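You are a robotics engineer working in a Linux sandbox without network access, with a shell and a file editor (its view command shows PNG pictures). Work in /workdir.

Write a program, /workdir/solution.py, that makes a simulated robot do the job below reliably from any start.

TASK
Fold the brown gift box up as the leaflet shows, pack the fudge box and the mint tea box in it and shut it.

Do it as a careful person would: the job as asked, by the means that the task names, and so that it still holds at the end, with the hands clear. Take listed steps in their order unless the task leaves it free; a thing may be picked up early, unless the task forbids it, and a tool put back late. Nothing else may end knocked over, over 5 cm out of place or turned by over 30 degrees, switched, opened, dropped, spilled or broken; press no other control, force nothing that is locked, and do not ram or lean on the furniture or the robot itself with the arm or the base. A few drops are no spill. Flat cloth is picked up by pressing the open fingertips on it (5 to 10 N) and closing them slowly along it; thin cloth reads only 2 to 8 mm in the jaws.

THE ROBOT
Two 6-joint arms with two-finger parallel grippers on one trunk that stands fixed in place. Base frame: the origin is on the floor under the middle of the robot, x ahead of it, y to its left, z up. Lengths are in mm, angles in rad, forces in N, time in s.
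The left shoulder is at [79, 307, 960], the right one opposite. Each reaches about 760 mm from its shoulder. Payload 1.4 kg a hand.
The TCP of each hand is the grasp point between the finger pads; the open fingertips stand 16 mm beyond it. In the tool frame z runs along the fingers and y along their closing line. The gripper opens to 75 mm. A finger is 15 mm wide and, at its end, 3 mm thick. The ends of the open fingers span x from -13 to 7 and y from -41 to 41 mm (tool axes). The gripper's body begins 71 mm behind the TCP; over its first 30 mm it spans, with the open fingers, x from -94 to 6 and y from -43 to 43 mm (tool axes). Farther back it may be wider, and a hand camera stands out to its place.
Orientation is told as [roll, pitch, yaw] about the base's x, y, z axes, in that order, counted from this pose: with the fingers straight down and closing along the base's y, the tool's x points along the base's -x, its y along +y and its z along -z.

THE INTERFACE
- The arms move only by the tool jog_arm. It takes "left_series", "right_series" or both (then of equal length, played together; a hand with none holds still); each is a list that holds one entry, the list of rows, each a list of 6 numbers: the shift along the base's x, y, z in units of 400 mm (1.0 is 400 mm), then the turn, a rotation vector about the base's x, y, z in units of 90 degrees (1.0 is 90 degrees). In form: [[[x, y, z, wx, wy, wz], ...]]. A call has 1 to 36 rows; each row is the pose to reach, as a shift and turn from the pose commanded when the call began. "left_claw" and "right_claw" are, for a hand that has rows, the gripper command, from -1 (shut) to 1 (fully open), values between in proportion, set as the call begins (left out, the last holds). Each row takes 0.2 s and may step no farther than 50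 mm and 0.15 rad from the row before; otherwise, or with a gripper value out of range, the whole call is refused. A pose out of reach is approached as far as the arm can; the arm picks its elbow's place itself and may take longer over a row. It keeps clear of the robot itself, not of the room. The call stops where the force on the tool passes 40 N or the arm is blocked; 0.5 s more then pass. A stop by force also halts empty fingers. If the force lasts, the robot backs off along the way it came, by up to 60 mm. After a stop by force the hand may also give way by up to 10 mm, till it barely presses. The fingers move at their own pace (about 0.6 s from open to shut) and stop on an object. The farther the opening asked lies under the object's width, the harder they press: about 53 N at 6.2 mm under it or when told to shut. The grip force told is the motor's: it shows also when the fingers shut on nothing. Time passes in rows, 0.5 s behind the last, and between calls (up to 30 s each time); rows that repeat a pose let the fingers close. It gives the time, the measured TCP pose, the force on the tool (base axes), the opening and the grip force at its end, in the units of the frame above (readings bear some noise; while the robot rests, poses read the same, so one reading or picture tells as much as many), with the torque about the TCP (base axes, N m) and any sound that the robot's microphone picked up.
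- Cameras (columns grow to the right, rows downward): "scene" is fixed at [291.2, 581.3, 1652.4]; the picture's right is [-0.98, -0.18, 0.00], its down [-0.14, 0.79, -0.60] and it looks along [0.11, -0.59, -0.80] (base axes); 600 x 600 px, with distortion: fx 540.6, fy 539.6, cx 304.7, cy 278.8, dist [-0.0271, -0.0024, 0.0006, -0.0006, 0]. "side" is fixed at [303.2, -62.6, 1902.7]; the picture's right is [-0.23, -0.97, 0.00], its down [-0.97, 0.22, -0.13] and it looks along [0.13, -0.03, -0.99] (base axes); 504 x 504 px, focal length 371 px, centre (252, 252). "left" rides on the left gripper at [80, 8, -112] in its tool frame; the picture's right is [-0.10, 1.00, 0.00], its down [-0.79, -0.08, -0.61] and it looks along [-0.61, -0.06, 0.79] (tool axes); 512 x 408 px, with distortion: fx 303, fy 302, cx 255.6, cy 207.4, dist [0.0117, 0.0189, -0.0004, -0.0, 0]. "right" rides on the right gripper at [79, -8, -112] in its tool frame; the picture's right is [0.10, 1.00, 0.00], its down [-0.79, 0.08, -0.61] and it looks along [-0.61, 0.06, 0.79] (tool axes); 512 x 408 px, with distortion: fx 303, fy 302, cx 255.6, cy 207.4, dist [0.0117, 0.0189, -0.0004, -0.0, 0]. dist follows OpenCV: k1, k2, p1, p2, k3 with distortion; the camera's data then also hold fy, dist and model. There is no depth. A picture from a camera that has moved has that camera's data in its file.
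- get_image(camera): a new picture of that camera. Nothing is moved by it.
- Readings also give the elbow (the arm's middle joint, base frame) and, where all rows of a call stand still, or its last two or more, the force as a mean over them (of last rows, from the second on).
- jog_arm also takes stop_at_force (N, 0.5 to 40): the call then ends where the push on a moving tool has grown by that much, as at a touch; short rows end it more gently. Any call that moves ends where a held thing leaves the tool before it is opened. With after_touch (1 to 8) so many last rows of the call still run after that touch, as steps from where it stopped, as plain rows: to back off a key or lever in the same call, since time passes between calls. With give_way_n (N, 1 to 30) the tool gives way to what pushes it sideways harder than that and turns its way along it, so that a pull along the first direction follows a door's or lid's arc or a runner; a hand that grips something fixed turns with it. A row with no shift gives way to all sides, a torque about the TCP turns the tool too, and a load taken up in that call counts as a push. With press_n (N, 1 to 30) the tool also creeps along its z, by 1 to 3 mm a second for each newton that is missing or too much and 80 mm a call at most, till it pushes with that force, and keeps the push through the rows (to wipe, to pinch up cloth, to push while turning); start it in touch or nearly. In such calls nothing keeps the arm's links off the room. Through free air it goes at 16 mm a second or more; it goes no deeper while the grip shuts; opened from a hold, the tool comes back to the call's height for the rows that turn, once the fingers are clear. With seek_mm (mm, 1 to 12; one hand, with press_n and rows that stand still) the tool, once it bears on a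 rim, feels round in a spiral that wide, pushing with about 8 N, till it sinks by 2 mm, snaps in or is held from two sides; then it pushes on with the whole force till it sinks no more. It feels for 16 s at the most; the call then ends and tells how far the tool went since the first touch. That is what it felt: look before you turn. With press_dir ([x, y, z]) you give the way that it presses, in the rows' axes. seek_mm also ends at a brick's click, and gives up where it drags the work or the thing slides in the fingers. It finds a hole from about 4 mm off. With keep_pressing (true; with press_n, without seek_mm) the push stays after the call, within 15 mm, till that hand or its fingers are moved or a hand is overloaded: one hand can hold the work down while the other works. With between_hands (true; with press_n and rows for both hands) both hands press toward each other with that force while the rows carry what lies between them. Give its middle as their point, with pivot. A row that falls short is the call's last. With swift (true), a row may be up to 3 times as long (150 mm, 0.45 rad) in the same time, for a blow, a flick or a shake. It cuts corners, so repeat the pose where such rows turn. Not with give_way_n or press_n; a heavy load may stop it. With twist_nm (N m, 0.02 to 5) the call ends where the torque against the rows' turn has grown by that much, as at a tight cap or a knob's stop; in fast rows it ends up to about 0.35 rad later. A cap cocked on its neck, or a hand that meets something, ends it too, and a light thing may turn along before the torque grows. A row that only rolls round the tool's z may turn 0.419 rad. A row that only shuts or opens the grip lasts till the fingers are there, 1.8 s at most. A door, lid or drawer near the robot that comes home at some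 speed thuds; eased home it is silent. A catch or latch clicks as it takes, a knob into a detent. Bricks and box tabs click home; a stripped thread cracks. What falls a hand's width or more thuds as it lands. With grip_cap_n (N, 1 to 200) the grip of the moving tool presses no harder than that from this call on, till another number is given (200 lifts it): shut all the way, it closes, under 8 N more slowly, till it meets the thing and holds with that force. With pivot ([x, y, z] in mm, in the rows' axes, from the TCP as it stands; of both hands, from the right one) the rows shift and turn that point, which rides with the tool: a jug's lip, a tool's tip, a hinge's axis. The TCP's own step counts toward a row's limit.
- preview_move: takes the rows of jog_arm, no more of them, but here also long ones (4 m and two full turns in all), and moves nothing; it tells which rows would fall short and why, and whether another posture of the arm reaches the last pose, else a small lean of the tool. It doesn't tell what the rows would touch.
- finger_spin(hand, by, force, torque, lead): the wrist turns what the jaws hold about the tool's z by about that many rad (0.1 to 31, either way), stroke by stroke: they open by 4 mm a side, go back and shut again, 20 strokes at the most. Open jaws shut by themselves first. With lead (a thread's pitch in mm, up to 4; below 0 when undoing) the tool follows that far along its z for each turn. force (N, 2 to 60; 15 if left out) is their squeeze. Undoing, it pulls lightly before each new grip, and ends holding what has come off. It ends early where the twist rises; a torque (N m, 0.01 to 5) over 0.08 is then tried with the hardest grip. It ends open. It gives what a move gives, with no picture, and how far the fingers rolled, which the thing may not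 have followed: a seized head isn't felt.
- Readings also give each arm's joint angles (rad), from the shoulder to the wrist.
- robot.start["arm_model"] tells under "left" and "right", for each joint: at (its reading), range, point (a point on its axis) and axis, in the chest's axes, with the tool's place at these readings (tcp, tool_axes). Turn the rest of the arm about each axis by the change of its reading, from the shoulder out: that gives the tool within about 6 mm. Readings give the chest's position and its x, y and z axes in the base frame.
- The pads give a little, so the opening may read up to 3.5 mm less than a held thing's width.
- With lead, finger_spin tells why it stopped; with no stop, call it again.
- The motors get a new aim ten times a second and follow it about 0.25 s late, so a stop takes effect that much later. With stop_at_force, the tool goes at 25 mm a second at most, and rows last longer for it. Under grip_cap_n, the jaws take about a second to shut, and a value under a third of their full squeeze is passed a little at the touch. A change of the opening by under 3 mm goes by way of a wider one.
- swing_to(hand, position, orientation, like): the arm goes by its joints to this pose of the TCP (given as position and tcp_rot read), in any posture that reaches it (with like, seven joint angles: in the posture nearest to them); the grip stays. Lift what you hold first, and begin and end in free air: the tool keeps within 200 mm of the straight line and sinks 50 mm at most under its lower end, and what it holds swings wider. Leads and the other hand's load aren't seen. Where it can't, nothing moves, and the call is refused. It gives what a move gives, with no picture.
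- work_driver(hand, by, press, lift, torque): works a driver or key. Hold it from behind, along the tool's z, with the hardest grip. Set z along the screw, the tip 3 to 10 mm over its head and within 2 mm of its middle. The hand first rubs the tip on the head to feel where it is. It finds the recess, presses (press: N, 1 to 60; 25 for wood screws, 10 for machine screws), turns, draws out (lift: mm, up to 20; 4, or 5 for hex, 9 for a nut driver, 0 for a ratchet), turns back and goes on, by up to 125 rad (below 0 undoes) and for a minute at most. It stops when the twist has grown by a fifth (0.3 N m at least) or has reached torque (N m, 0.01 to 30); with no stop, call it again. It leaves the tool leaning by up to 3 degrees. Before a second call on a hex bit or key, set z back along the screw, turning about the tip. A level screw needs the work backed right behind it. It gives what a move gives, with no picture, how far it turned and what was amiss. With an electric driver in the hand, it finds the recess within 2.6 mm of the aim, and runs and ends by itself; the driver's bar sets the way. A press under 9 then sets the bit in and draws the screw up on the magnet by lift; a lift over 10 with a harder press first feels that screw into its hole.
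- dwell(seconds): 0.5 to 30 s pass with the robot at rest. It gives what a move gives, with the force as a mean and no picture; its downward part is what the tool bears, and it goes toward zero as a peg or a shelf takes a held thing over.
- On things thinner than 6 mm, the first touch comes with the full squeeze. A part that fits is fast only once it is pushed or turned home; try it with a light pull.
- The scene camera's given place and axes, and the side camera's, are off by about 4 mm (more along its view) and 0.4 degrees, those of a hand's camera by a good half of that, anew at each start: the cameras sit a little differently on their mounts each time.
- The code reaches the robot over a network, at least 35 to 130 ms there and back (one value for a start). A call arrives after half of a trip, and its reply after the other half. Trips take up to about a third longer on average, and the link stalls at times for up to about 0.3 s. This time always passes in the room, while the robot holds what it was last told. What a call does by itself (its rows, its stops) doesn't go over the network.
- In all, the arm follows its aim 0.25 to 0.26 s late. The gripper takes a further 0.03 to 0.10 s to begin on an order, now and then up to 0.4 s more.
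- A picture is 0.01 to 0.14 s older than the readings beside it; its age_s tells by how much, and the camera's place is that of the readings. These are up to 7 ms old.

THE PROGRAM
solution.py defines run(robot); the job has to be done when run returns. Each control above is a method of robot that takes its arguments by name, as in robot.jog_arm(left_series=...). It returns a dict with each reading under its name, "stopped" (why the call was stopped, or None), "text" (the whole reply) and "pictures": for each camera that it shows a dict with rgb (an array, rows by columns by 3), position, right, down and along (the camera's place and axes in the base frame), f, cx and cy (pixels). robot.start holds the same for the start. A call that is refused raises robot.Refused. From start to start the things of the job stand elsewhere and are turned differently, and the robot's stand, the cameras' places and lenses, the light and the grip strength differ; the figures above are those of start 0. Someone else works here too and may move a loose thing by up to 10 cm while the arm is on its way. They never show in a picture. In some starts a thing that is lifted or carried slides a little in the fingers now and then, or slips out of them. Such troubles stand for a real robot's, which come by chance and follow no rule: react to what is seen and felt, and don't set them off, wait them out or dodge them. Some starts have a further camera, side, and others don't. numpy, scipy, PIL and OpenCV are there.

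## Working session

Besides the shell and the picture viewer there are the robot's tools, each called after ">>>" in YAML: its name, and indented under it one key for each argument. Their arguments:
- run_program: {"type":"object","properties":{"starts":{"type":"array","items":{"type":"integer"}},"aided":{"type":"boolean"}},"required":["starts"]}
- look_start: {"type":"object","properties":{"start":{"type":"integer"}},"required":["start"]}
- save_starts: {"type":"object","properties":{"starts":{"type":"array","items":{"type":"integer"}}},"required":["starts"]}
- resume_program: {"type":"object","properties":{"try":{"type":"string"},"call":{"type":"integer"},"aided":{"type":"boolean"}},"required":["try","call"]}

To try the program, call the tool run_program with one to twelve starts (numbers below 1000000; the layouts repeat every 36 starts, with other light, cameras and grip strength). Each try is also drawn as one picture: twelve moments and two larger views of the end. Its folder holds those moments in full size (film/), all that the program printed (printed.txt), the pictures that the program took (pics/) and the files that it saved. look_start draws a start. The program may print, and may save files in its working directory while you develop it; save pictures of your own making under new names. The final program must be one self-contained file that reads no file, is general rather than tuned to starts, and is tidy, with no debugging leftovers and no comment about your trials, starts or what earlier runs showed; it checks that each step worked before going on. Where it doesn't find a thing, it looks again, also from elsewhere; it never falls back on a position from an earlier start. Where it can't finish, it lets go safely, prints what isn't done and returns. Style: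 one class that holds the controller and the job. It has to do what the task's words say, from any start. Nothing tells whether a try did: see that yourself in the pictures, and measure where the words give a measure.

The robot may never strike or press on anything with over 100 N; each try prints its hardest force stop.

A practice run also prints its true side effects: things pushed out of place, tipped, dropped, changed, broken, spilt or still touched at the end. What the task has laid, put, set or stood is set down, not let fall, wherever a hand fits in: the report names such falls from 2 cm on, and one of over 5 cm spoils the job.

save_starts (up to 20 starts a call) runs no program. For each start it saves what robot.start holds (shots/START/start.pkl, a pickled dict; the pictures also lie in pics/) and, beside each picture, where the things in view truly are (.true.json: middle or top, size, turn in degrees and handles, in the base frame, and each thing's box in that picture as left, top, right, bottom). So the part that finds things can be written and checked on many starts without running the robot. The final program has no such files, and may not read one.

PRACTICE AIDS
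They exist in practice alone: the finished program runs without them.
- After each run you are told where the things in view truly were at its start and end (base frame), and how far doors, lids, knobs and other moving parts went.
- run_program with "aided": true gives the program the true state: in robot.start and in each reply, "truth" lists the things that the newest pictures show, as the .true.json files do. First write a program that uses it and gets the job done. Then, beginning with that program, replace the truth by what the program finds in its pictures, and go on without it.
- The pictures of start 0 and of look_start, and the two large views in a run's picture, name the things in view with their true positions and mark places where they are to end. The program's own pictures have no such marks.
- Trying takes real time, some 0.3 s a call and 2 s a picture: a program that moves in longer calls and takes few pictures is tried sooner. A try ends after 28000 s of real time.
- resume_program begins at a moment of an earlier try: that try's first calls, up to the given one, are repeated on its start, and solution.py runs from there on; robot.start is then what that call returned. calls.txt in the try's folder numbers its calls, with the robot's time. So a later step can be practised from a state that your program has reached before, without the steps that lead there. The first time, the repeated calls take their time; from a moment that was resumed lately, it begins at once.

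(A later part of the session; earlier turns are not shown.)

View /workdir/v/a.png

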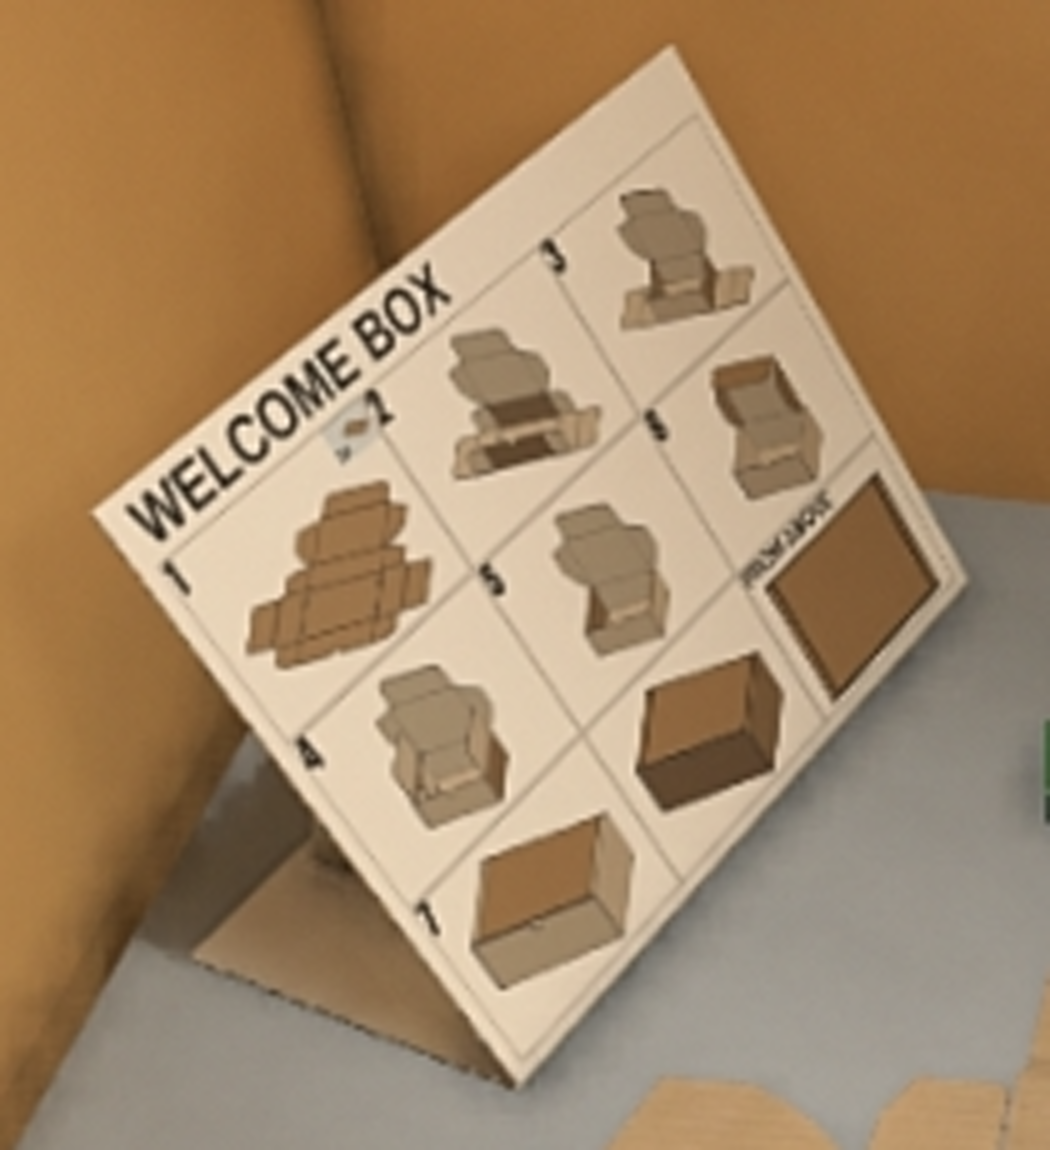

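View /workdir/v/b.png

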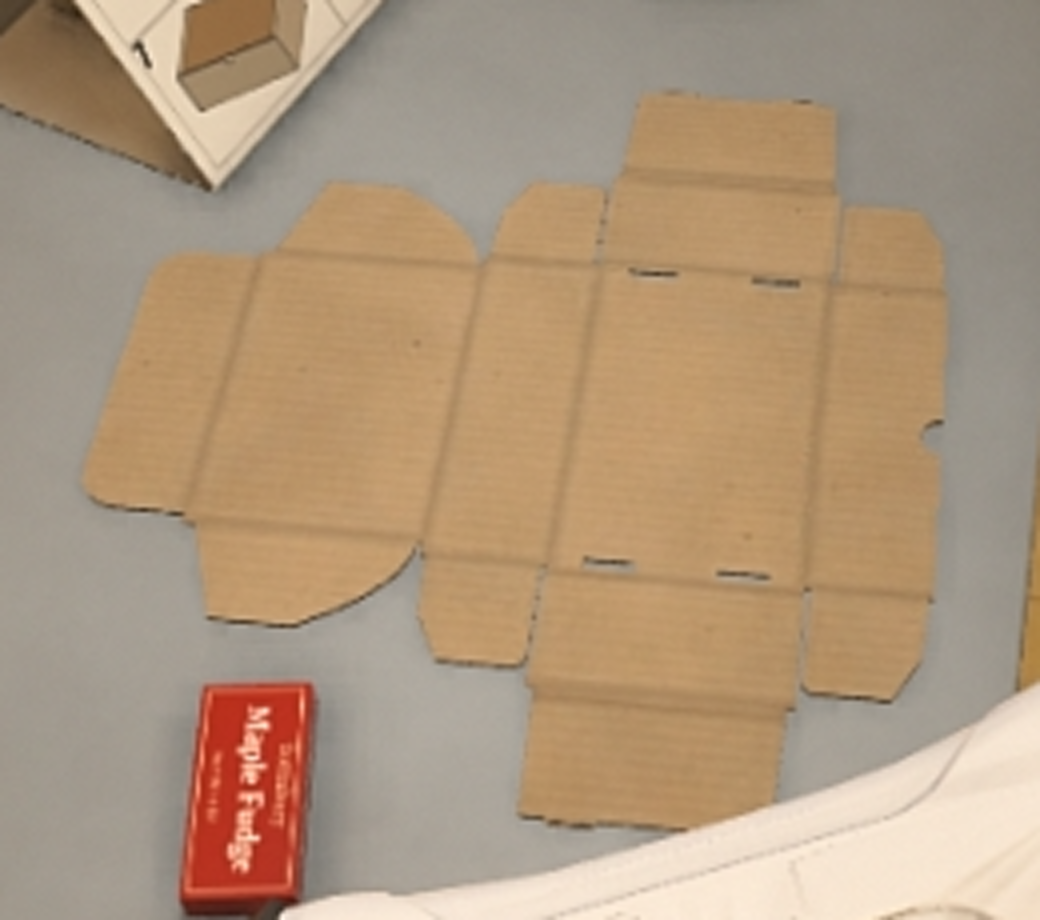

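```bash
cd /workdir && python3 -c "
import cv2,numpy as np
for k in range(3):
    ims=[]
    for s in range(12*k,12*k+12):
        im=cv2.imread(f'shots/{s}/pics/000_scene.png'); im=cv2.resize(im,(480,480),interpolation=cv2.INTER_AREA)
        cv2.putText(im,str(s),(5,30),0,1,(255,255,0),2); ims.append(im)
    cv2.imwrite(f'v/m{k}.png',np.vstack([np.hstack(ims[i*4:i*4+4]) for i in range(3)]))
"
python3 -c "
import pickle
for s in range(36):
    d=pickle.load(open(f'/workdir/shots/{s}/start.pkl','rb'))
    print(s,[ (k,d[k]['position'].round(0).tolist(), d[k]['f'], d[k]['rgb'].shape) for k in d if k in ('scene','side')], list(d.get('pictures',{})))
"
```

```text
0 [] ['scene', 'right', 'left', 'side']
1 [] ['scene', 'right', 'left', 'side']
2 [] ['scene', 'right', 'left', 'side']
3 [] ['scene', 'right', 'left', 'side']
4 [] ['scene', 'right', 'left', 'side']
5 [] ['scene', 'right', 'left', 'side']
6 [] ['scene', 'right', 'left', 'side']
7 [] ['scene', 'right', 'left', 'side']
8 [] ['scene', 'right', 'left', 'side']
9 [] ['scene', 'right', 'left', 'side']
10 [] ['scene', 'right', 'left', 'side']
11 [] ['scene', 'right', 'left', 'side']
12 [] ['scene', 'right', 'left', 'side']
13 [] ['scene', 'right', 'left', 'side']
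14 [] ['scene', 'right', 'left', 'side']
15 [] ['scene', 'right', 'left', 'side']
16 [] ['scene', 'right', 'left', 'side']
17 [] ['scene', 'right', 'left', 'side']
18 [] ['scene', 'right', 'left', 'side']
19 [] ['scene', 'right', 'left', 'side']
20 [] ['scene', 'right', 'left', 'side']
21 [] ['scene', 'right', 'left', 'side']
22 [] ['scene', 'right', 'left', 'side']
23 [] ['scene', 'right', 'left', 'side']
24 [] ['scene', 'right', 'left', 'side']
25 [] ['scene', 'right', 'left', 'side']
26 [] ['scene', 'right', 'left', 'side']
27 [] ['scene', 'right', 'left', 'side']
28 [] ['scene', 'right', 'left', 'side']
29 [] ['scene', 'right', 'left', 'side']
30 [] ['scene', 'right', 'left', 'side']
31 [] ['scene', 'right', 'left', 'side']
32 [] ['scene', 'right', 'left', 'side']
33 [] ['scene', 'right', 'left', 'side']
34 [] ['scene', 'right', 'left', 'side']
35 [] ['scene', 'right', 'left', 'side']
```

View /workdir/v/m0.png

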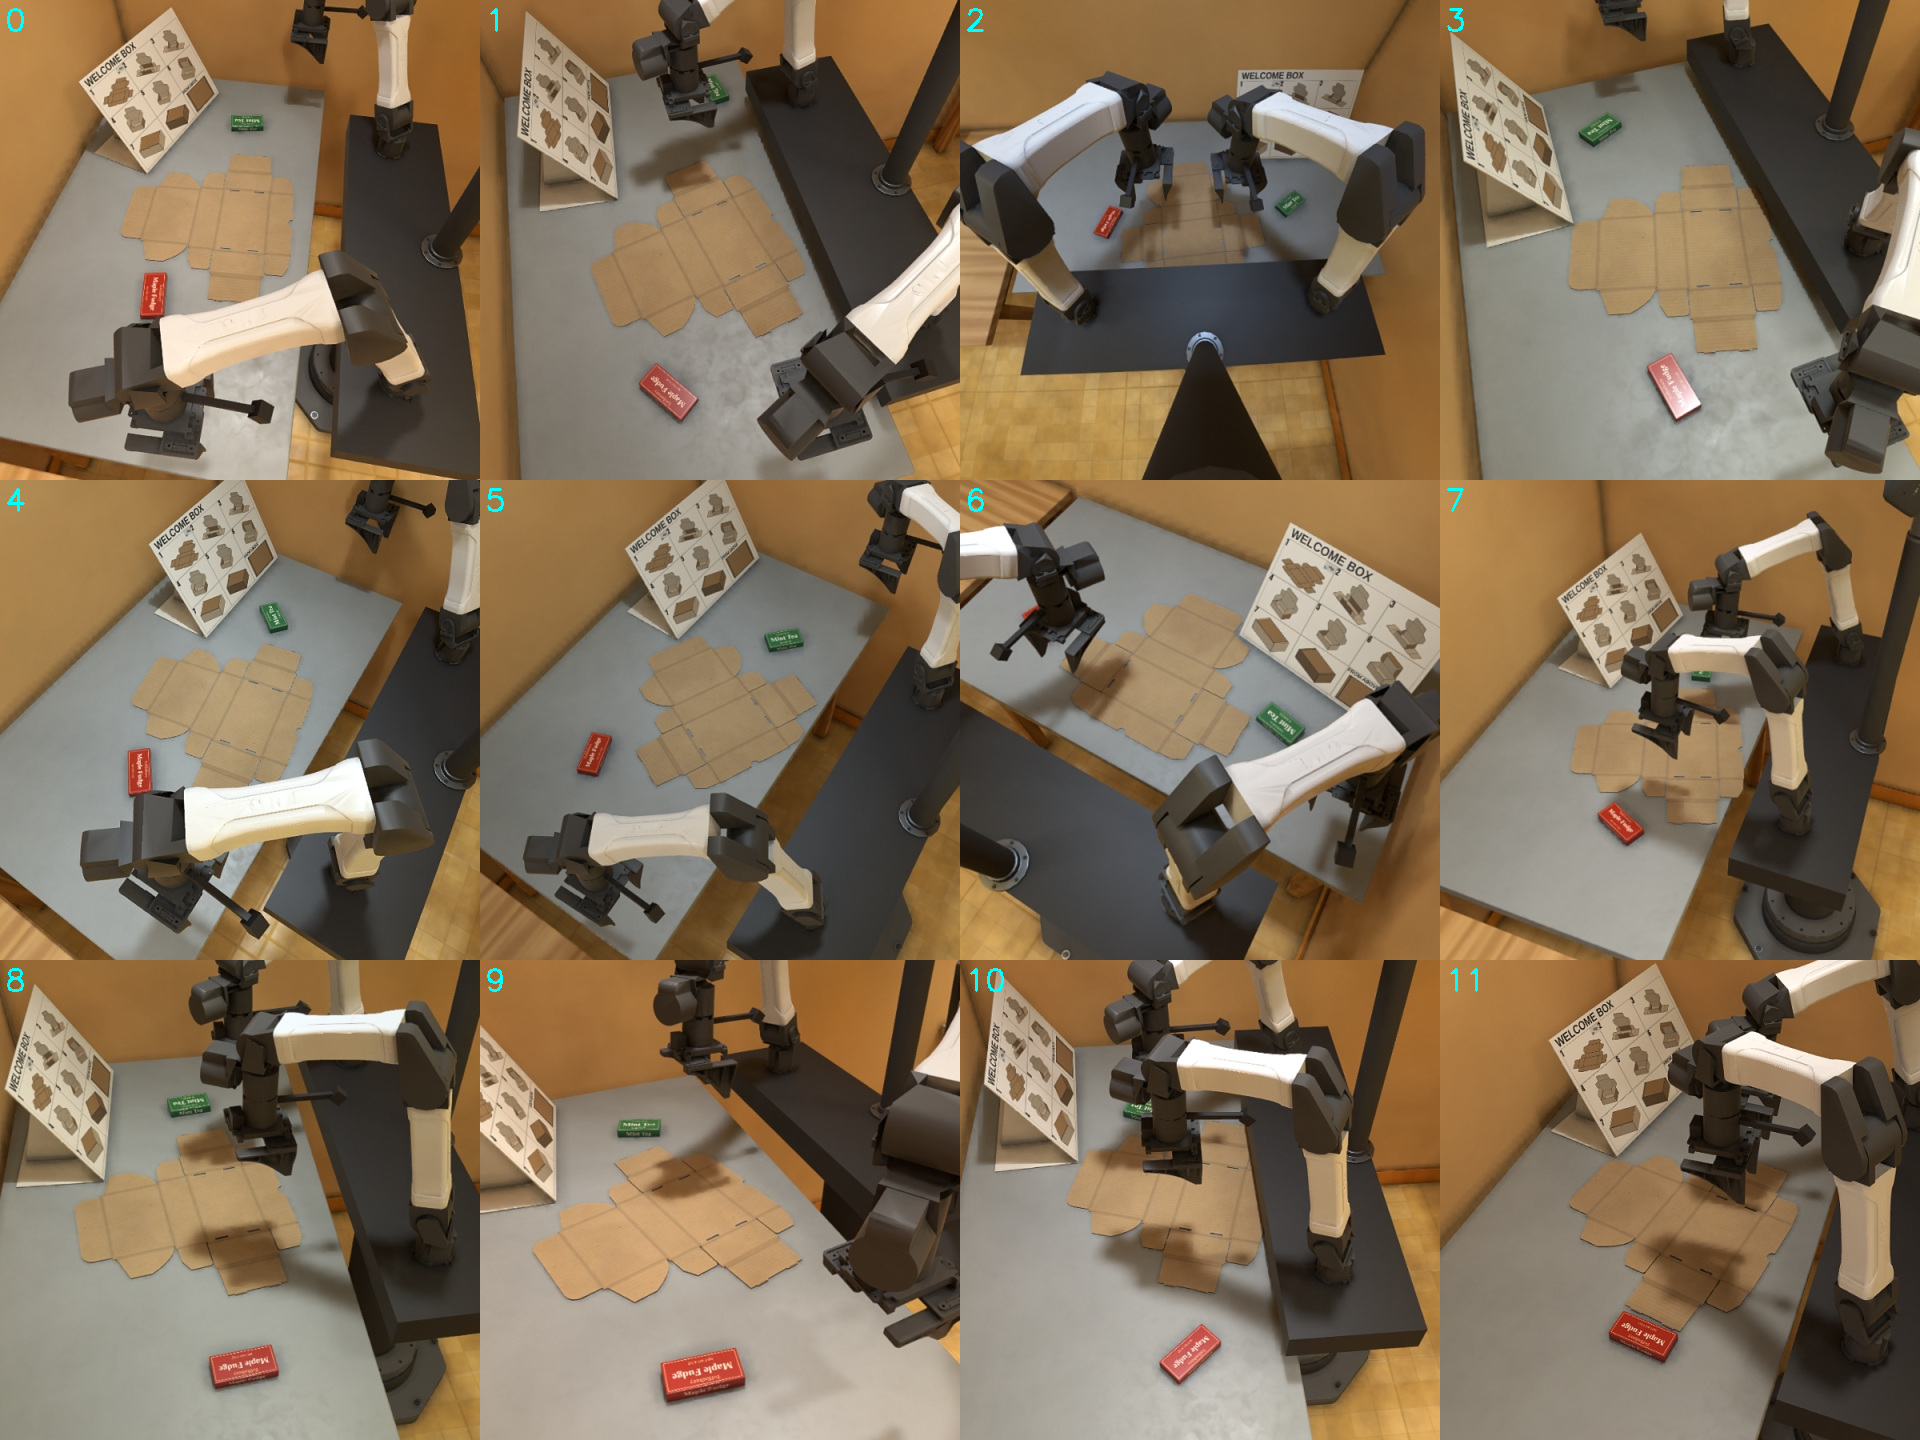

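View /workdir/v/m1.png

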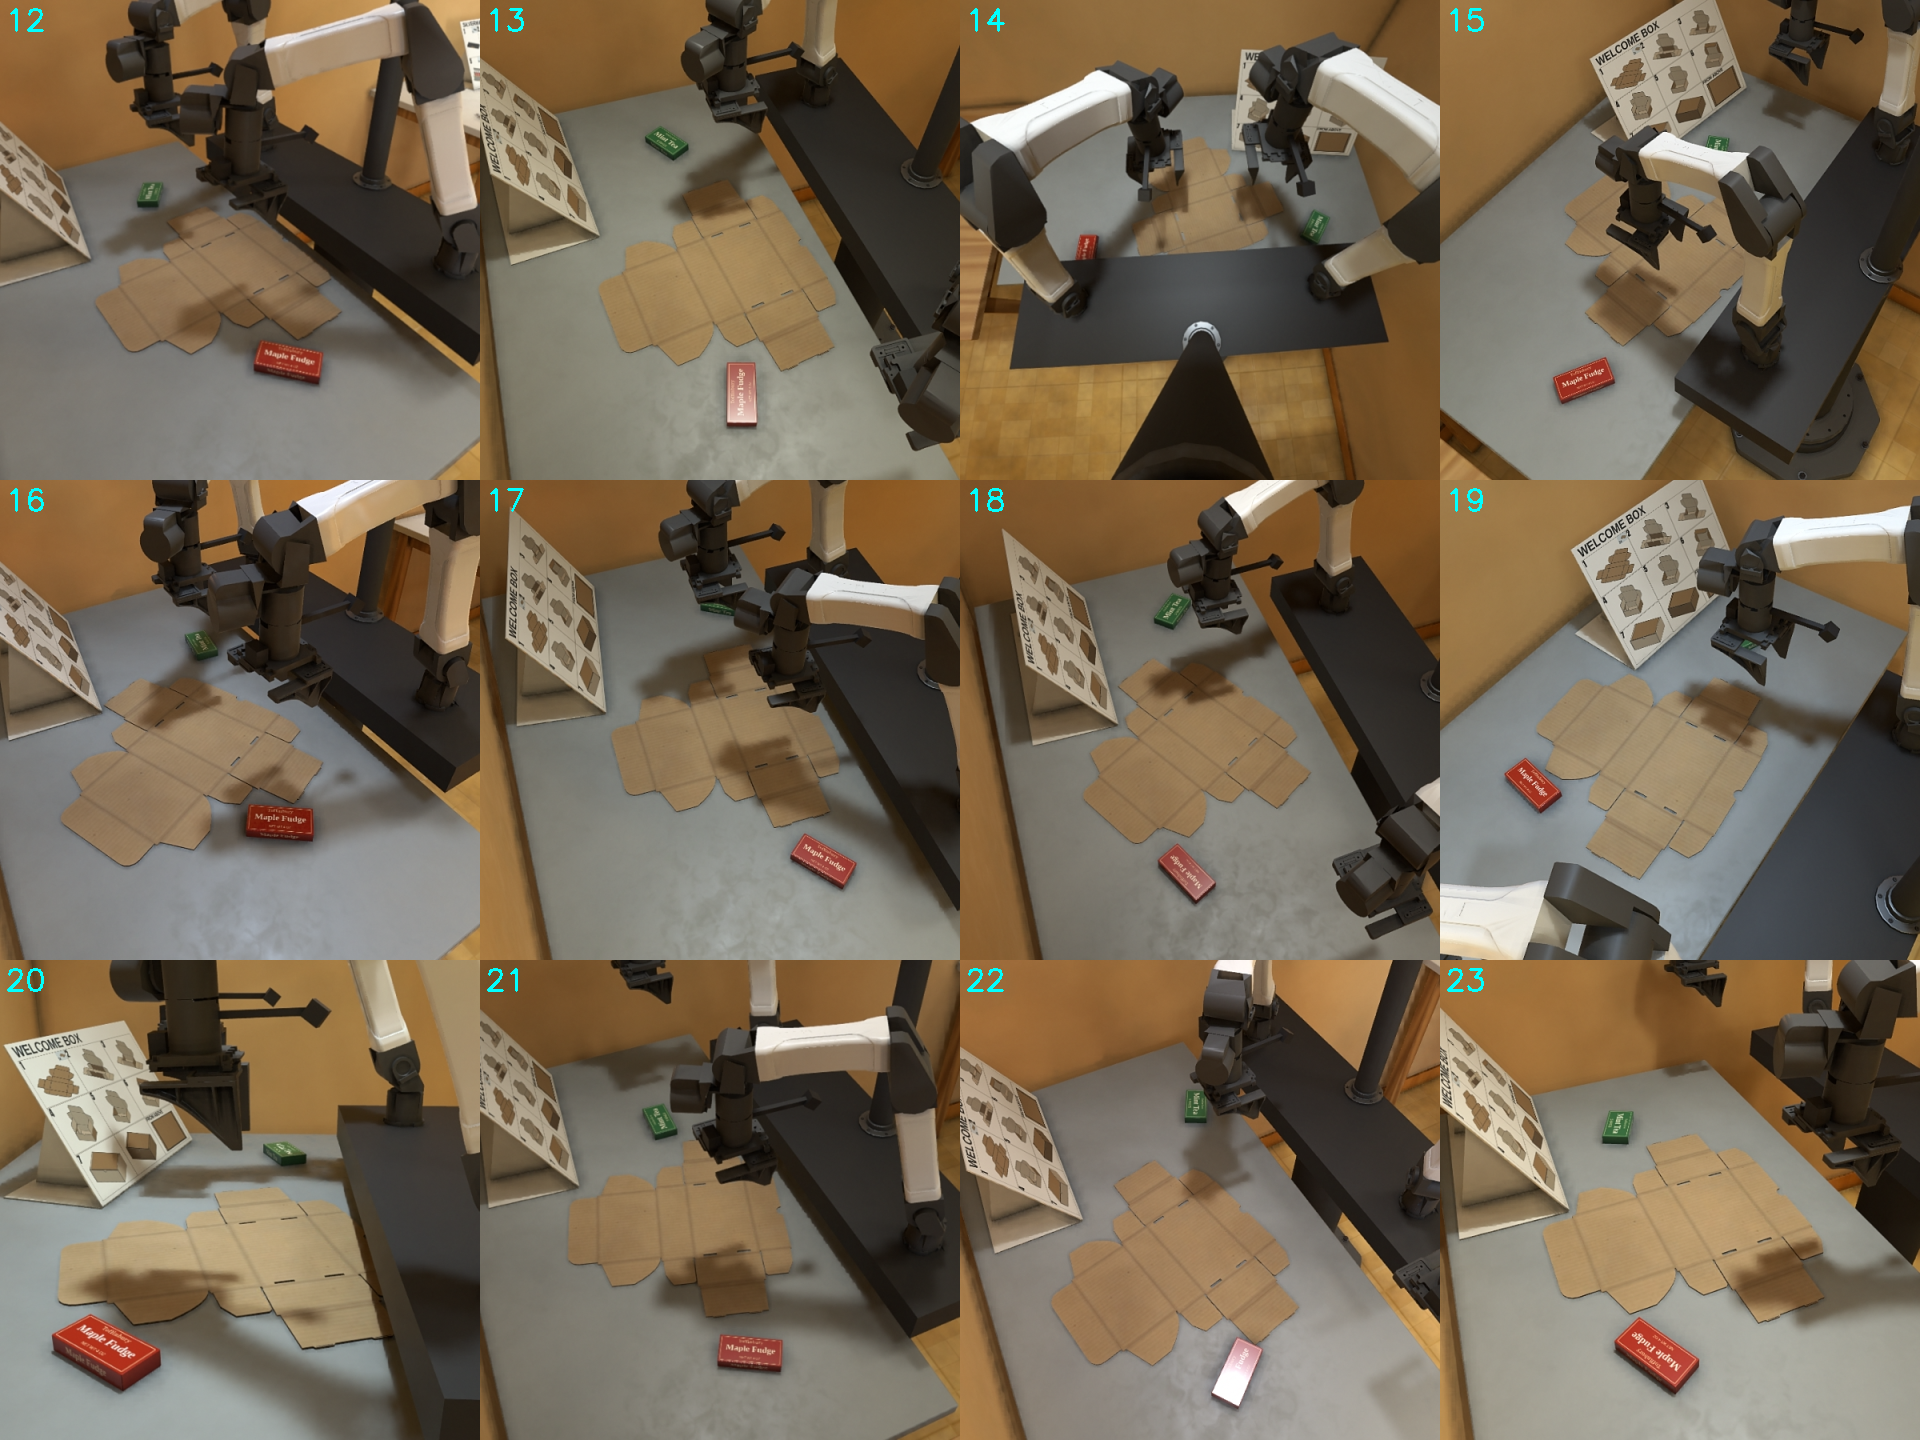

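View /workdir/v/m2.png

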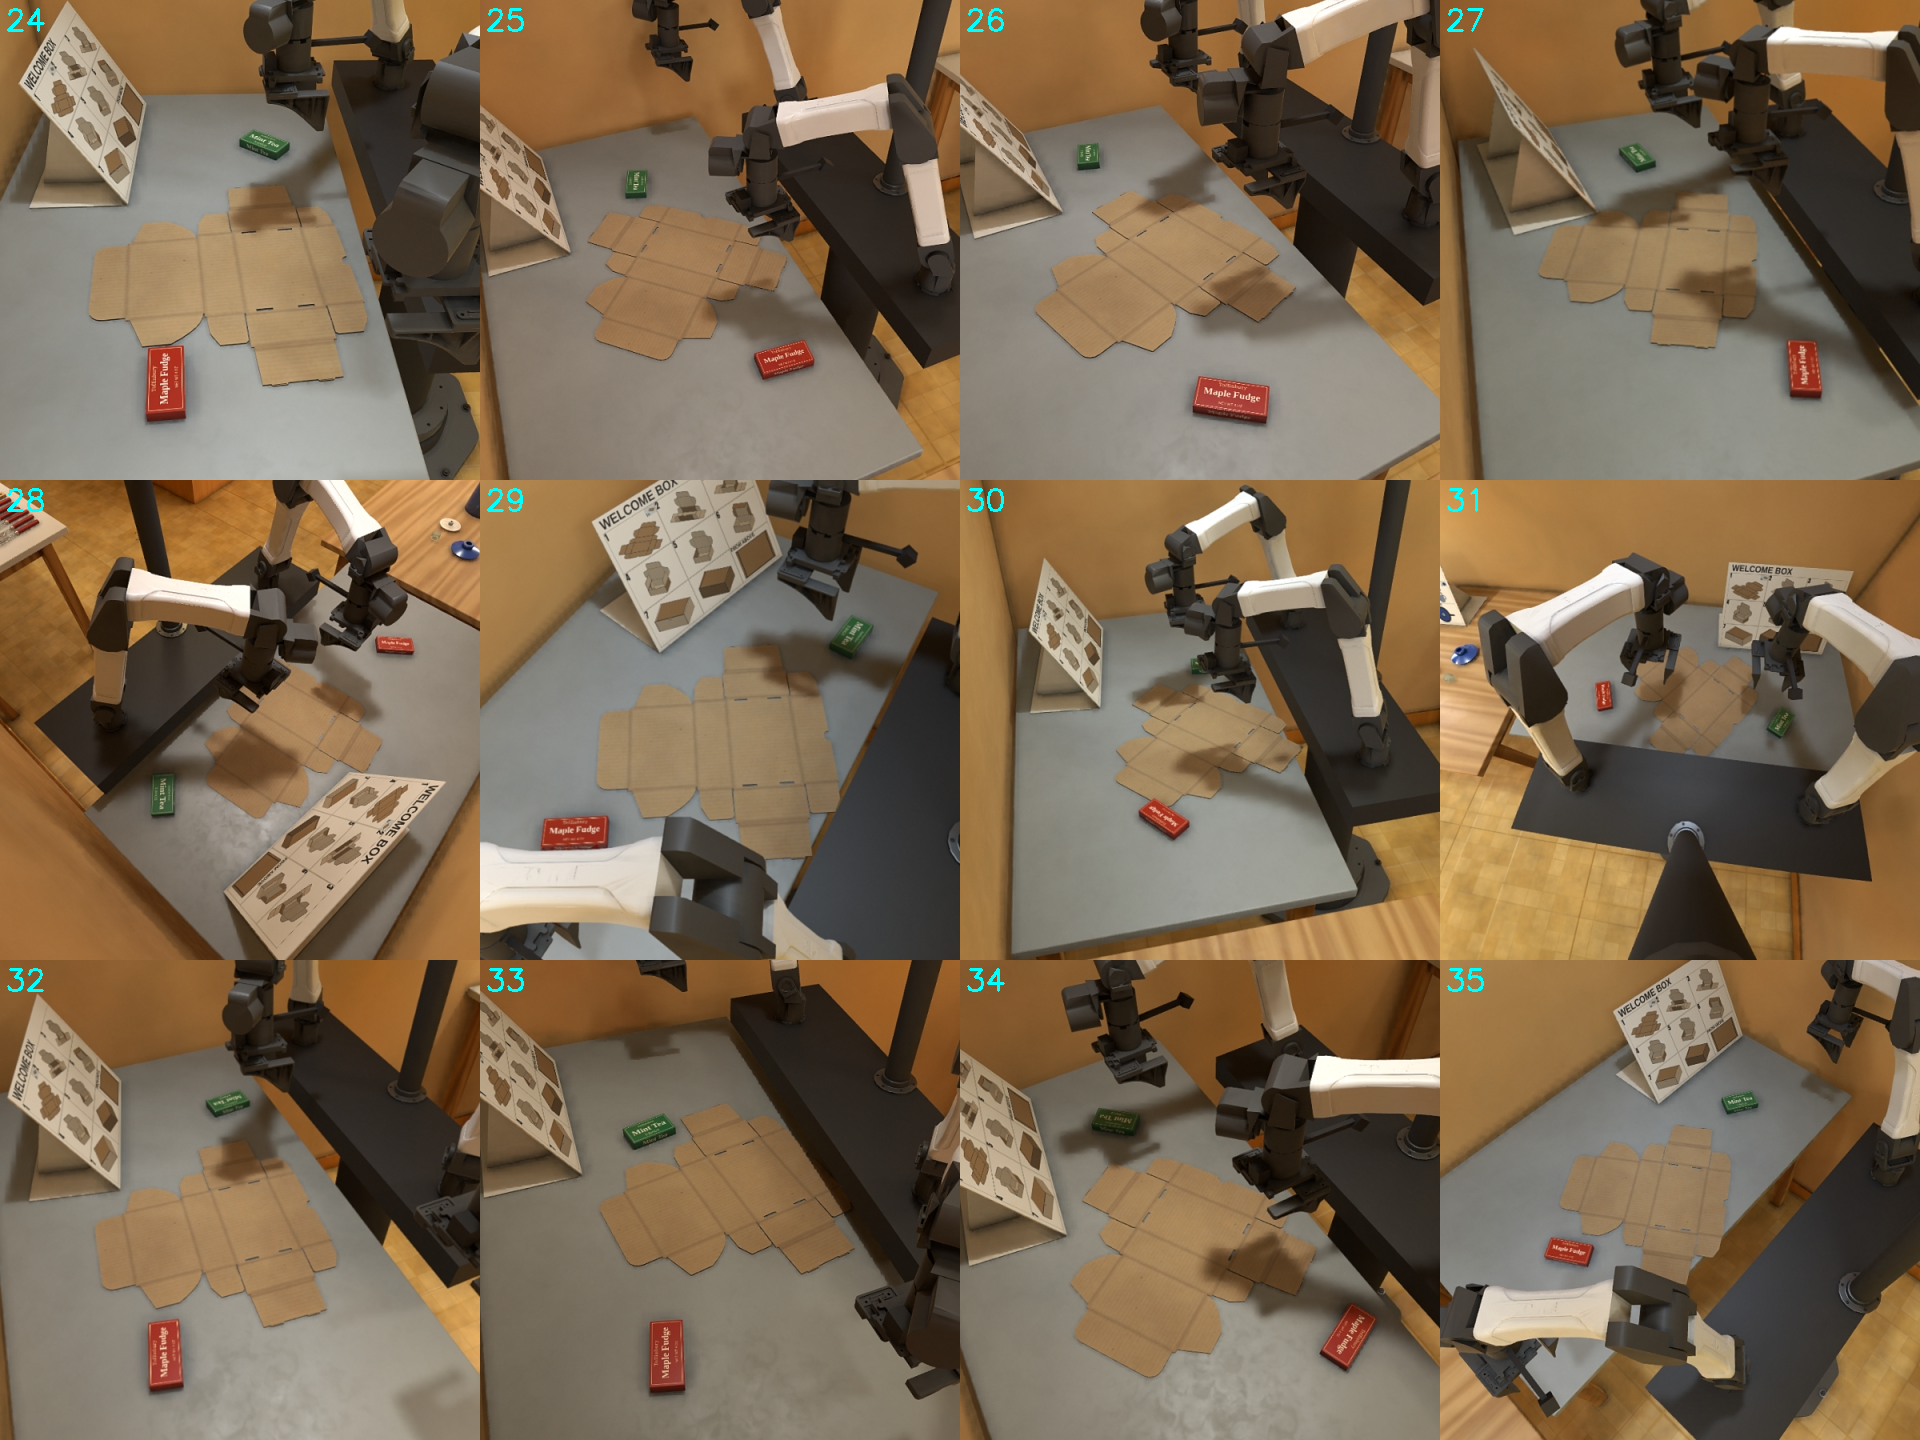

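```bash
cd /workdir && python3 -c "
import pickle,json,glob
import numpy as np
for s in range(36):
    d=pickle.load(open(f'/workdir/shots/{s}/start.pkl','rb'))['pictures']
    print(s,[ (k,d[k]['position'].round(0).tolist(), d[k]['f'], d[k]['rgb'].shape[:2]) for k in d if k in ('scene','side')], d['left']['f'],d['left']['rgb'].shape)
from collections import defaultdict
acc=defaultdict(list)
for s in range(36):
    th={}
    for f in glob.glob(f'shots/{s}/pics/*.true.json'):
        for t in json.load(open(f))['things']: th[t['name']]=t
    b=th['brown gift box']; c=np.array(b['centre']); a=np.radians(b['yaw']+90)
    # box frame: u = away (toward lid), v = left
    for t in th.values():
        if 'axis' in t and 'wall top' in t['name']:
            ax=np.array(t['axis'][:2])*(1 if 'left' in t['name'] else -1); a=np.arctan2(ax[1],ax[0])
    R=np.array([[np.cos(a),np.sin(a),0],[-np.sin(a),np.cos(a),0],[0,0,1]])
    for n,t in th.items():
        if 'pivot' in t:
            acc[n].append(np.r_[R@(np.array(t['centre'])-c),R@(np.array(t['pivot'])-c),R@np.array(t['axis']),t['shut_open'], R@(np.array(t['handles'][0])-c) if 'handles' in t else [0,0,0]])
    if 'box leaflet' in th: print(s,th['box leaflet'])
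np.set_printoptions(suppress=True,linewidth=200)
for n in sorted(acc): print(n,len(acc[n]),np.mean(acc[n],0).round(1))
"

```

```text
0 [('scene', [291.0, 581.0, 1652.0], 540.6, (600, 600)), ('side', [303.0, -63.0, 1903.0], 370.8, (504, 504))] 303.0 (408, 512, 3)
1 [('scene', [480.0, 520.0, 1704.0], 596.4, (600, 600)), ('side', [24.0, -265.0, 1845.0], 352.3, (504, 504))] 303.0 (408, 512, 3)
2 [('scene', [14.0, -3.0, 1482.0], 289.5, (600, 600)), ('side', [464.0, -165.0, 1879.0], 360.3, (504, 504))] 303.0 (408, 512, 3)
3 [('scene', [553.0, 701.0, 1665.0], 632.7, (600, 600)), ('side', [75.0, 66.0, 1869.0], 437.7, (504, 504))] 303.0 (408, 512, 3)
4 [('scene', [145.0, 538.0, 1684.0], 532.7, (600, 600)), ('side', [676.0, -13.0, 1884.0], 398.9, (504, 504))] 303.0 (408, 512, 3)
5 [('scene', [24.0, 648.0, 2031.0], 732.6, (600, 600)), ('side', [590.0, 49.0, 1945.0], 458.0, (504, 504))] 303.0 (408, 512, 3)
6 [('scene', [15.0, -368.0, 1687.0], 572.7, (600, 600)), ('side', [739.0, -118.0, 1832.0], 471.9, (504, 504))] 303.0 (408, 512, 3)
7 [('scene', [-39.0, 1193.0, 2010.0], 827.7, (600, 600)), ('side', [163.0, -223.0, 1789.0], 386.8, (504, 504))] 303.0 (408, 512, 3)
8 [('scene', [484.0, 1003.0, 1761.0], 827.7, (600, 600)), ('side', [170.0, -86.0, 1833.0], 383.2, (504, 504))] 303.0 (408, 512, 3)
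9 [('scene', [698.0, 824.0, 1420.0], 695.8, (600, 600)), ('side', [14.0, 1269.0, 1122.0], 692.4, (504, 504))] 303.0 (408, 512, 3)
10 [('scene', [347.0, 938.0, 1882.0], 821.2, (600, 600)), ('side', [-99.0, -377.0, 2156.0], 611.8, (504, 504))] 303.0 (408, 512, 3)
11 [('scene', [115.0, 915.0, 1734.0], 827.7, (600, 600)), ('side', [402.0, -219.0, 2186.0], 605.6, (504, 504))] 303.0 (408, 512, 3)
12 [('scene', [702.0, 614.0, 1367.0], 558.1, (600, 600)), ('side', [133.0, -231.0, 1842.0], 436.3, (504, 504))] 303.0 (408, 512, 3)
13 [('scene', [630.0, 595.0, 1685.0], 674.5, (600, 600)), ('side', [146.0, -70.0, 1905.0], 374.4, (504, 504))] 303.0 (408, 512, 3)
14 [('scene', [9.0, -4.0, 1478.0], 310.1, (600, 600)), ('side', [266.0, -236.0, 1901.0], 407.4, (504, 504))] 303.0 (408, 512, 3)
15 [('scene', [-117.0, 812.0, 1928.0], 786.3, (600, 600)), ('side', [478.0, -14.0, 1891.0], 398.8, (504, 504))] 303.0 (408, 512, 3)
16 [('scene', [699.0, 653.0, 1400.0], 573.7, (600, 600)), ('side', [41.0, 764.0, 1150.0], 473.7, (504, 504))] 303.0 (408, 512, 3)
17 [('scene', [684.0, 697.0, 1877.0], 827.7, (600, 600)), ('side', [110.0, -356.0, 1836.0], 371.9, (504, 504))] 303.0 (408, 512, 3)
18 [('scene', [713.0, 660.0, 1971.0], 827.7, (600, 600)), ('side', [-47.0, 716.0, 1145.0], 692.4, (504, 504))] 303.0 (408, 512, 3)
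19 [('scene', [60.0, 426.0, 1711.0], 719.4, (600, 600)), ('side', [85.0, -223.0, 1844.0], 372.3, (504, 504))] 303.0 (408, 512, 3)
20 [('scene', [272.0, 771.0, 1130.0], 777.6, (600, 600)), ('side', [432.0, -192.0, 1812.0], 419.3, (504, 504))] 303.0 (408, 512, 3)
21 [('scene', [695.0, 840.0, 1782.0], 827.7, (600, 600)), ('side', [100.0, -189.0, 1831.0], 428.1, (504, 504))] 303.0 (408, 512, 3)
22 [('scene', [679.0, 596.0, 1672.0], 627.1, (600, 600)), ('side', [22.0, 45.0, 1815.0], 468.6, (504, 504))] 303.0 (408, 512, 3)
23 [('scene', [804.0, 602.0, 1397.0], 650.1, (600, 600)), ('side', [271.0, -236.0, 1774.0], 478.9, (504, 504))] 303.0 (408, 512, 3)
24 [('scene', [421.0, 899.0, 1440.0], 732.8, (600, 600)), ('side', [159.0, -3.0, 1867.0], 375.1, (504, 504))] 303.0 (408, 512, 3)
25 [('scene', [749.0, 856.0, 1737.0], 722.7, (600, 600)), ('side', [10.0, -397.0, 2136.0], 600.9, (504, 504))] 303.0 (408, 512, 3)
26 [('scene', [744.0, 787.0, 1426.0], 627.6, (600, 600)), ('side', [180.0, -140.0, 1858.0], 365.4, (504, 504))] 303.0 (408, 512, 3)
27 [('scene', [702.0, 945.0, 1646.0], 827.7, (600, 600)), ('side', [-24.0, -468.0, 2160.0], 558.2, (504, 504))] 303.0 (408, 512, 3)
28 [('scene', [575.0, -424.0, 1670.0], 475.7, (600, 600)), ('side', [-111.0, 24.0, 2131.0], 571.9, (504, 504))] 303.0 (408, 512, 3)
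29 [('scene', [112.0, 502.0, 1719.0], 752.7, (600, 600)), ('side', [-70.0, -284.0, 2163.0], 547.4, (504, 504))] 303.0 (408, 512, 3)
30 [('scene', [654.0, 1299.0, 1881.0], 827.7, (600, 600)), ('side', [-12.0, 73.0, 2169.0], 688.9, (504, 504))] 303.0 (408, 512, 3)
31 [('scene', [16.0, 8.0, 1484.0], 288.0, (600, 600)), ('side', [491.0, -57.0, 2217.0], 566.1, (504, 504))] 303.0 (408, 512, 3)
32 [('scene', [659.0, 727.0, 1520.0], 621.7, (600, 600)), ('side', [166.0, -105.0, 1830.0], 450.3, (504, 504))] 303.0 (408, 512, 3)
33 [('scene', [622.0, 822.0, 1588.0], 730.7, (600, 600)), ('side', [63.0, 110.0, 1925.0], 467.3, (504, 504))] 303.0 (408, 512, 3)
34 [('scene', [689.0, 408.0, 1664.0], 682.7, (600, 600)), ('side', [139.0, -367.0, 1859.0], 385.8, (504, 504))] 303.0 (408, 512, 3)
35 [('scene', [39.0, 449.0, 1764.0], 547.0, (600, 600)), ('side', [586.0, 80.0, 1954.0], 472.8, (504, 504))] 303.0 (408, 512, 3)
1 {'name': 'box leaflet', 'centre': [639.0, -415.0, 873.0], 'size': [420.0, 193.0, 265.0], 'yaw': -95.0, 'tilt': 0, 'foot_top_z': [740.0, 1005.0]}
3 {'name': 'box leaflet', 'centre': [673.0, -223.0, 873.0], 'size': [420.0, 193.0, 265.0], 'yaw': -90.0, 'tilt': 0, 'foot_top_z': [740.0, 1005.0], 'box': [-11, 358, -4, 367]}
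33 {'name': 'box leaflet', 'centre': [708.0, -265.0, 873.0], 'size': [420.0, 193.0, 265.0], 'yaw': -90.0, 'tilt': 0, 'foot_top_z': [740.0, 1005.0]}
brown gift box back wall 30 [96.6  0.1  0.  63.9  0.   0.   0.  -1.   0.  90.   0.   0.   0.   0. ]
brown gift box front wall 28 [-96.3  -0.1   0.  -64.   -0.1   0.   -0.    1.    0.   90.    0.    0.    0.    0. ]
brown gift box left back ear 24 [ 95.  128.5   0.   97.2  99.9   0.    1.   -0.    0.   90.    0.   91.1 151.9   0. ]
brown gift box left front ear 30 [-95.4 128.7   0.  -97.4  99.9   0.    1.    0.    0.   90.    0.  -91.5 151.9   0. ]
brown gift box left inner wall 33 [ -0.1 207.2   0.   -0.1 175.    0.    1.    0.    0.   90.    0.   -0.1 231.4   0. ]
brown gift box left lid wing 16 [192.2 116.4   0.  189.6  92.1   0.    1.   -0.    0.   90.    0.  205.9 140.2   0. ]
brown gift box left outer wall 31 [ -0.2 136.    0.   -0.2 103.3   0.    1.   -0.    0.   90.    0.    0.    0.    0. ]
brown gift box left wall top 34 [ -0.1 171.8   0.   -0.1 168.3   0.    1.   -0.    0.   90.    0.    0.    0.    0. ]
brown gift box lid 11 [191.3  -0.    0.  128.9  -0.1   0.   -0.   -1.    0.   90.    0.    0.    0.    0. ]
brown gift box right back ear 24 [  95.1 -128.5    0.    97.1  -99.8    0.    -1.     0.     0.    90.     0.    91.3 -151.9    0. ]
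brown gift box right front ear 31 [ -95.3 -128.7    0.   -97.3  -99.9    0.    -1.     0.     0.    90.     0.   -91.3 -152.     0. ]
brown gift box right inner wall 29 [  -0.  -207.1    0.    -0.1 -175.     0.    -1.    -0.     0.    90.     0.     0.  -231.4    0. ]
brown gift box right lid wing 11 [ 192.5 -116.4    0.   189.6  -92.1    0.    -1.     0.     0.    90.     0.   205.8 -139.9    0. ]
brown gift box right outer wall 32 [  -0.  -135.9    0.     0.1 -103.3    0.    -1.    -0.     0.    90.     0.     0.     0.     0. ]
brown gift box right wall top 31 [  -0.  -171.8    0.    -0.  -168.3    0.    -1.    -0.     0.    90.     0.     0.     0.     0. ]
brown gift box tuck flap 2 [282.8   0.7   0.  253.3   0.6   0.   -0.   -1.    0.   90.    0.  303.6   0.5   0. ]
```

```bash
cd /workdir && mkdir -p exp && cat > exp/lib0.py <<'E'
import numpy as np, pickle, time
from scipy.spatial.transform import Rotation as Rot
np.set_printoptions(suppress=True, precision=2, linewidth=200)
DOWN = np.diag([-1., 1., -1.])
H = ('left', 'right')
def rpy2R(r): return Rot.from_euler('xyz', r).as_matrix() @ DOWN
def R2rpy(R): return Rot.from_matrix(R @ DOWN).as_euler('xyz')
def rot(axis, deg): return Rot.from_rotvec(np.array(axis, float) / np.linalg.norm(axis) * np.radians(deg)).as_matrix()
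def frame(z, x):
    z = np.array(z, float); z /= np.linalg.norm(z)
    x = np.array(x, float); x -= z * (x @ z); x /= np.linalg.norm(x)
    return np.c_[x, np.cross(z, x), z]
class Rb:
    def __init__(s, robot):
        s.r = robot; s.last = robot.start; s.log = []; s.n = 0
        s.cmd = {h: s.pose(h) for h in H}
        s.truth = {}
        s.note(robot.start)
    def note(s, rep):
        for t in rep.get('truth', []) or []:
            s.truth[t['name'].replace('brown gift box ', '')] = t
    def pose(s, h): return np.array(s.last[h + '_position']), rpy2R(s.last[h + '_tcp_rot'])
    def force(s, h): return np.array(s.last[h + '_ft_force'])
    def pic(s, cam):
        rep = s.r.get_image(camera=cam); s.note(rep)
        s.log.append(('pic', cam, {k: v for k, v in rep.items()}, {k: v for k, v in s.last.items() if k != 'pictures'}))
        return rep
    def hinges(s, cam='side'):
        rep = s.pic(cam)
        print('   hinges:', {t['name'].replace('brown gift box ', ''): t['now'] for t in rep['truth'] if 'now' in t}, [(t['centre'], t['yaw'], t['tilt']) for t in rep['truth'] if t['name'] == 'brown gift box'])
    def go(s, left=None, right=None, step=40., astep=0.13, hold=0, claw=None, verbose=False, **kw):
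        """left/right: a pose (p,R) or list of poses, same count."""
        way = {h: (w if isinstance(w, list) else [w]) for h, w in (('left', left), ('right', right)) if w is not None}
        n = max(len(w) for w in way.values())
        rows = {h: [] for h in way}; cur = {h: s.cmd[h] for h in way}
        for i in range(n):
            tg = {h: way[h][min(i, len(way[h]) - 1)] for h in way}
            k = 1
            for h in way:
                k = max(k, int(np.ceil(np.linalg.norm(tg[h][0] - cur[h][0]) / step)), int(np.ceil(Rot.from_matrix(tg[h][1] @ cur[h][1].T).magnitude() / astep)))
            for h in way:
                w = Rot.from_matrix(tg[h][1] @ cur[h][1].T).as_rotvec()
                for j in range(1, k + 1):
                    rows[h].append((cur[h][0] + (tg[h][0] - cur[h][0]) * j / k, Rot.from_rotvec(w * j / k).as_matrix() @ cur[h][1]))
                cur[h] = (np.array(tg[h][0], float), tg[h][1])
        for h in way: rows[h] += [rows[h][-1]] * hold
        N = len(next(iter(rows.values())))
        for a in range(0, N, 36):
            args = dict(kw)
            for h in way:
                p0, R0 = s.cmd[h]
                args[h + '_series'] = [[list(map(float, np.r_[(p - p0) / 400, Rot.from_matrix(R @ R0.T).as_rotvec() / (np.pi / 2)])) for p, R in rows[h][a:a + 36]]]
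                if claw and h in claw: args[h + '_claw'] = claw[h]
            rep = s.r.jog_arm(**args); s.last = rep; s.note(rep); s.n += 1
            for h in way: s.cmd[h] = rows[h][a:a + 36][-1]
            if verbose: print(rep['text'], list(rep), list(rep.get('pictures', {})))
            if rep['stopped']:
                print('   STOPPED', rep['stopped'])
                for h in way: s.cmd[h] = s.pose(h)
                break
        for h in way:
            p, R = s.pose(h)
            print(f't={rep["time_s"]:.1f} {h} at', p, 'err', p - s.cmd[h][0], np.degrees(Rot.from_matrix(R @ s.cmd[h][1].T).as_rotvec()), 'F', s.force(h), 'gap', rep[h + '_finger_gap'])
        return rep
    def save(s, name='log.pkl'):
        pickle.dump(s.log, open(name, 'wb'))
E
cat > exp/e1.py <<'E'
def run(robot):
    r = Rb(robot)
    print(robot.start.get('truth'))
    t0 = time.time()
    # look straight down at the blank with the left camera
    Rl = rot([0, 1, 0], 37) @ DOWN
    r.go(left=(np.array([400., 120, 1000]), rot([0, 1, 0], 15) @ DOWN), verbose=True)
    rep = r.pic('left'); print(list(rep), rep['text'], rep.get('truth'))
    r.go(left=(np.array([420., -20, 900]), rot([0, 1, 0], 20) @ DOWN)); r.pic('left')
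    r.go(left=(np.array([540., -20, 900]), rot([0, 1, 0], 10) @ DOWN)); r.pic('left')
    r.go(left=(np.array([380., 300, 950]), DOWN))
    r.go(right=(np.array([400., -250, 950]), DOWN))
    # look at the right gripper with the left camera
    Rl = rot([0, 0, 1], -90) @ rot([0, 1, 0], -50) @ DOWN
    r.go(left=(np.array([400., 20, 1020]), Rl)); r.pic('left')
    r.go(right=(np.array([400., -180, 950]), DOWN), claw={'right': -1}); r.pic('left')
    r.go(right=(np.array([400., -150, 950]), rot([0, 0, 1], 90) @ DOWN), claw={'right': -1}); r.pic('left')
    r.go(right=(np.array([400., -150, 950]), rot([0, 0, 1], 90) @ DOWN), claw={'right': 1}, hold=3); r.pic('left'); r.pic('right'); r.pic('scene')
    print(robot.preview_move(left_series=[[[0,0,-0.2,0,0,0],[1,0,-0.2,0,0,0],[2,0,-0.2,0,0,0]]]))
    print('real', time.time() - t0)
    r.save()
E
cat exp/lib0.py exp/e1.py > solution.py
```

```text
(no output)
```

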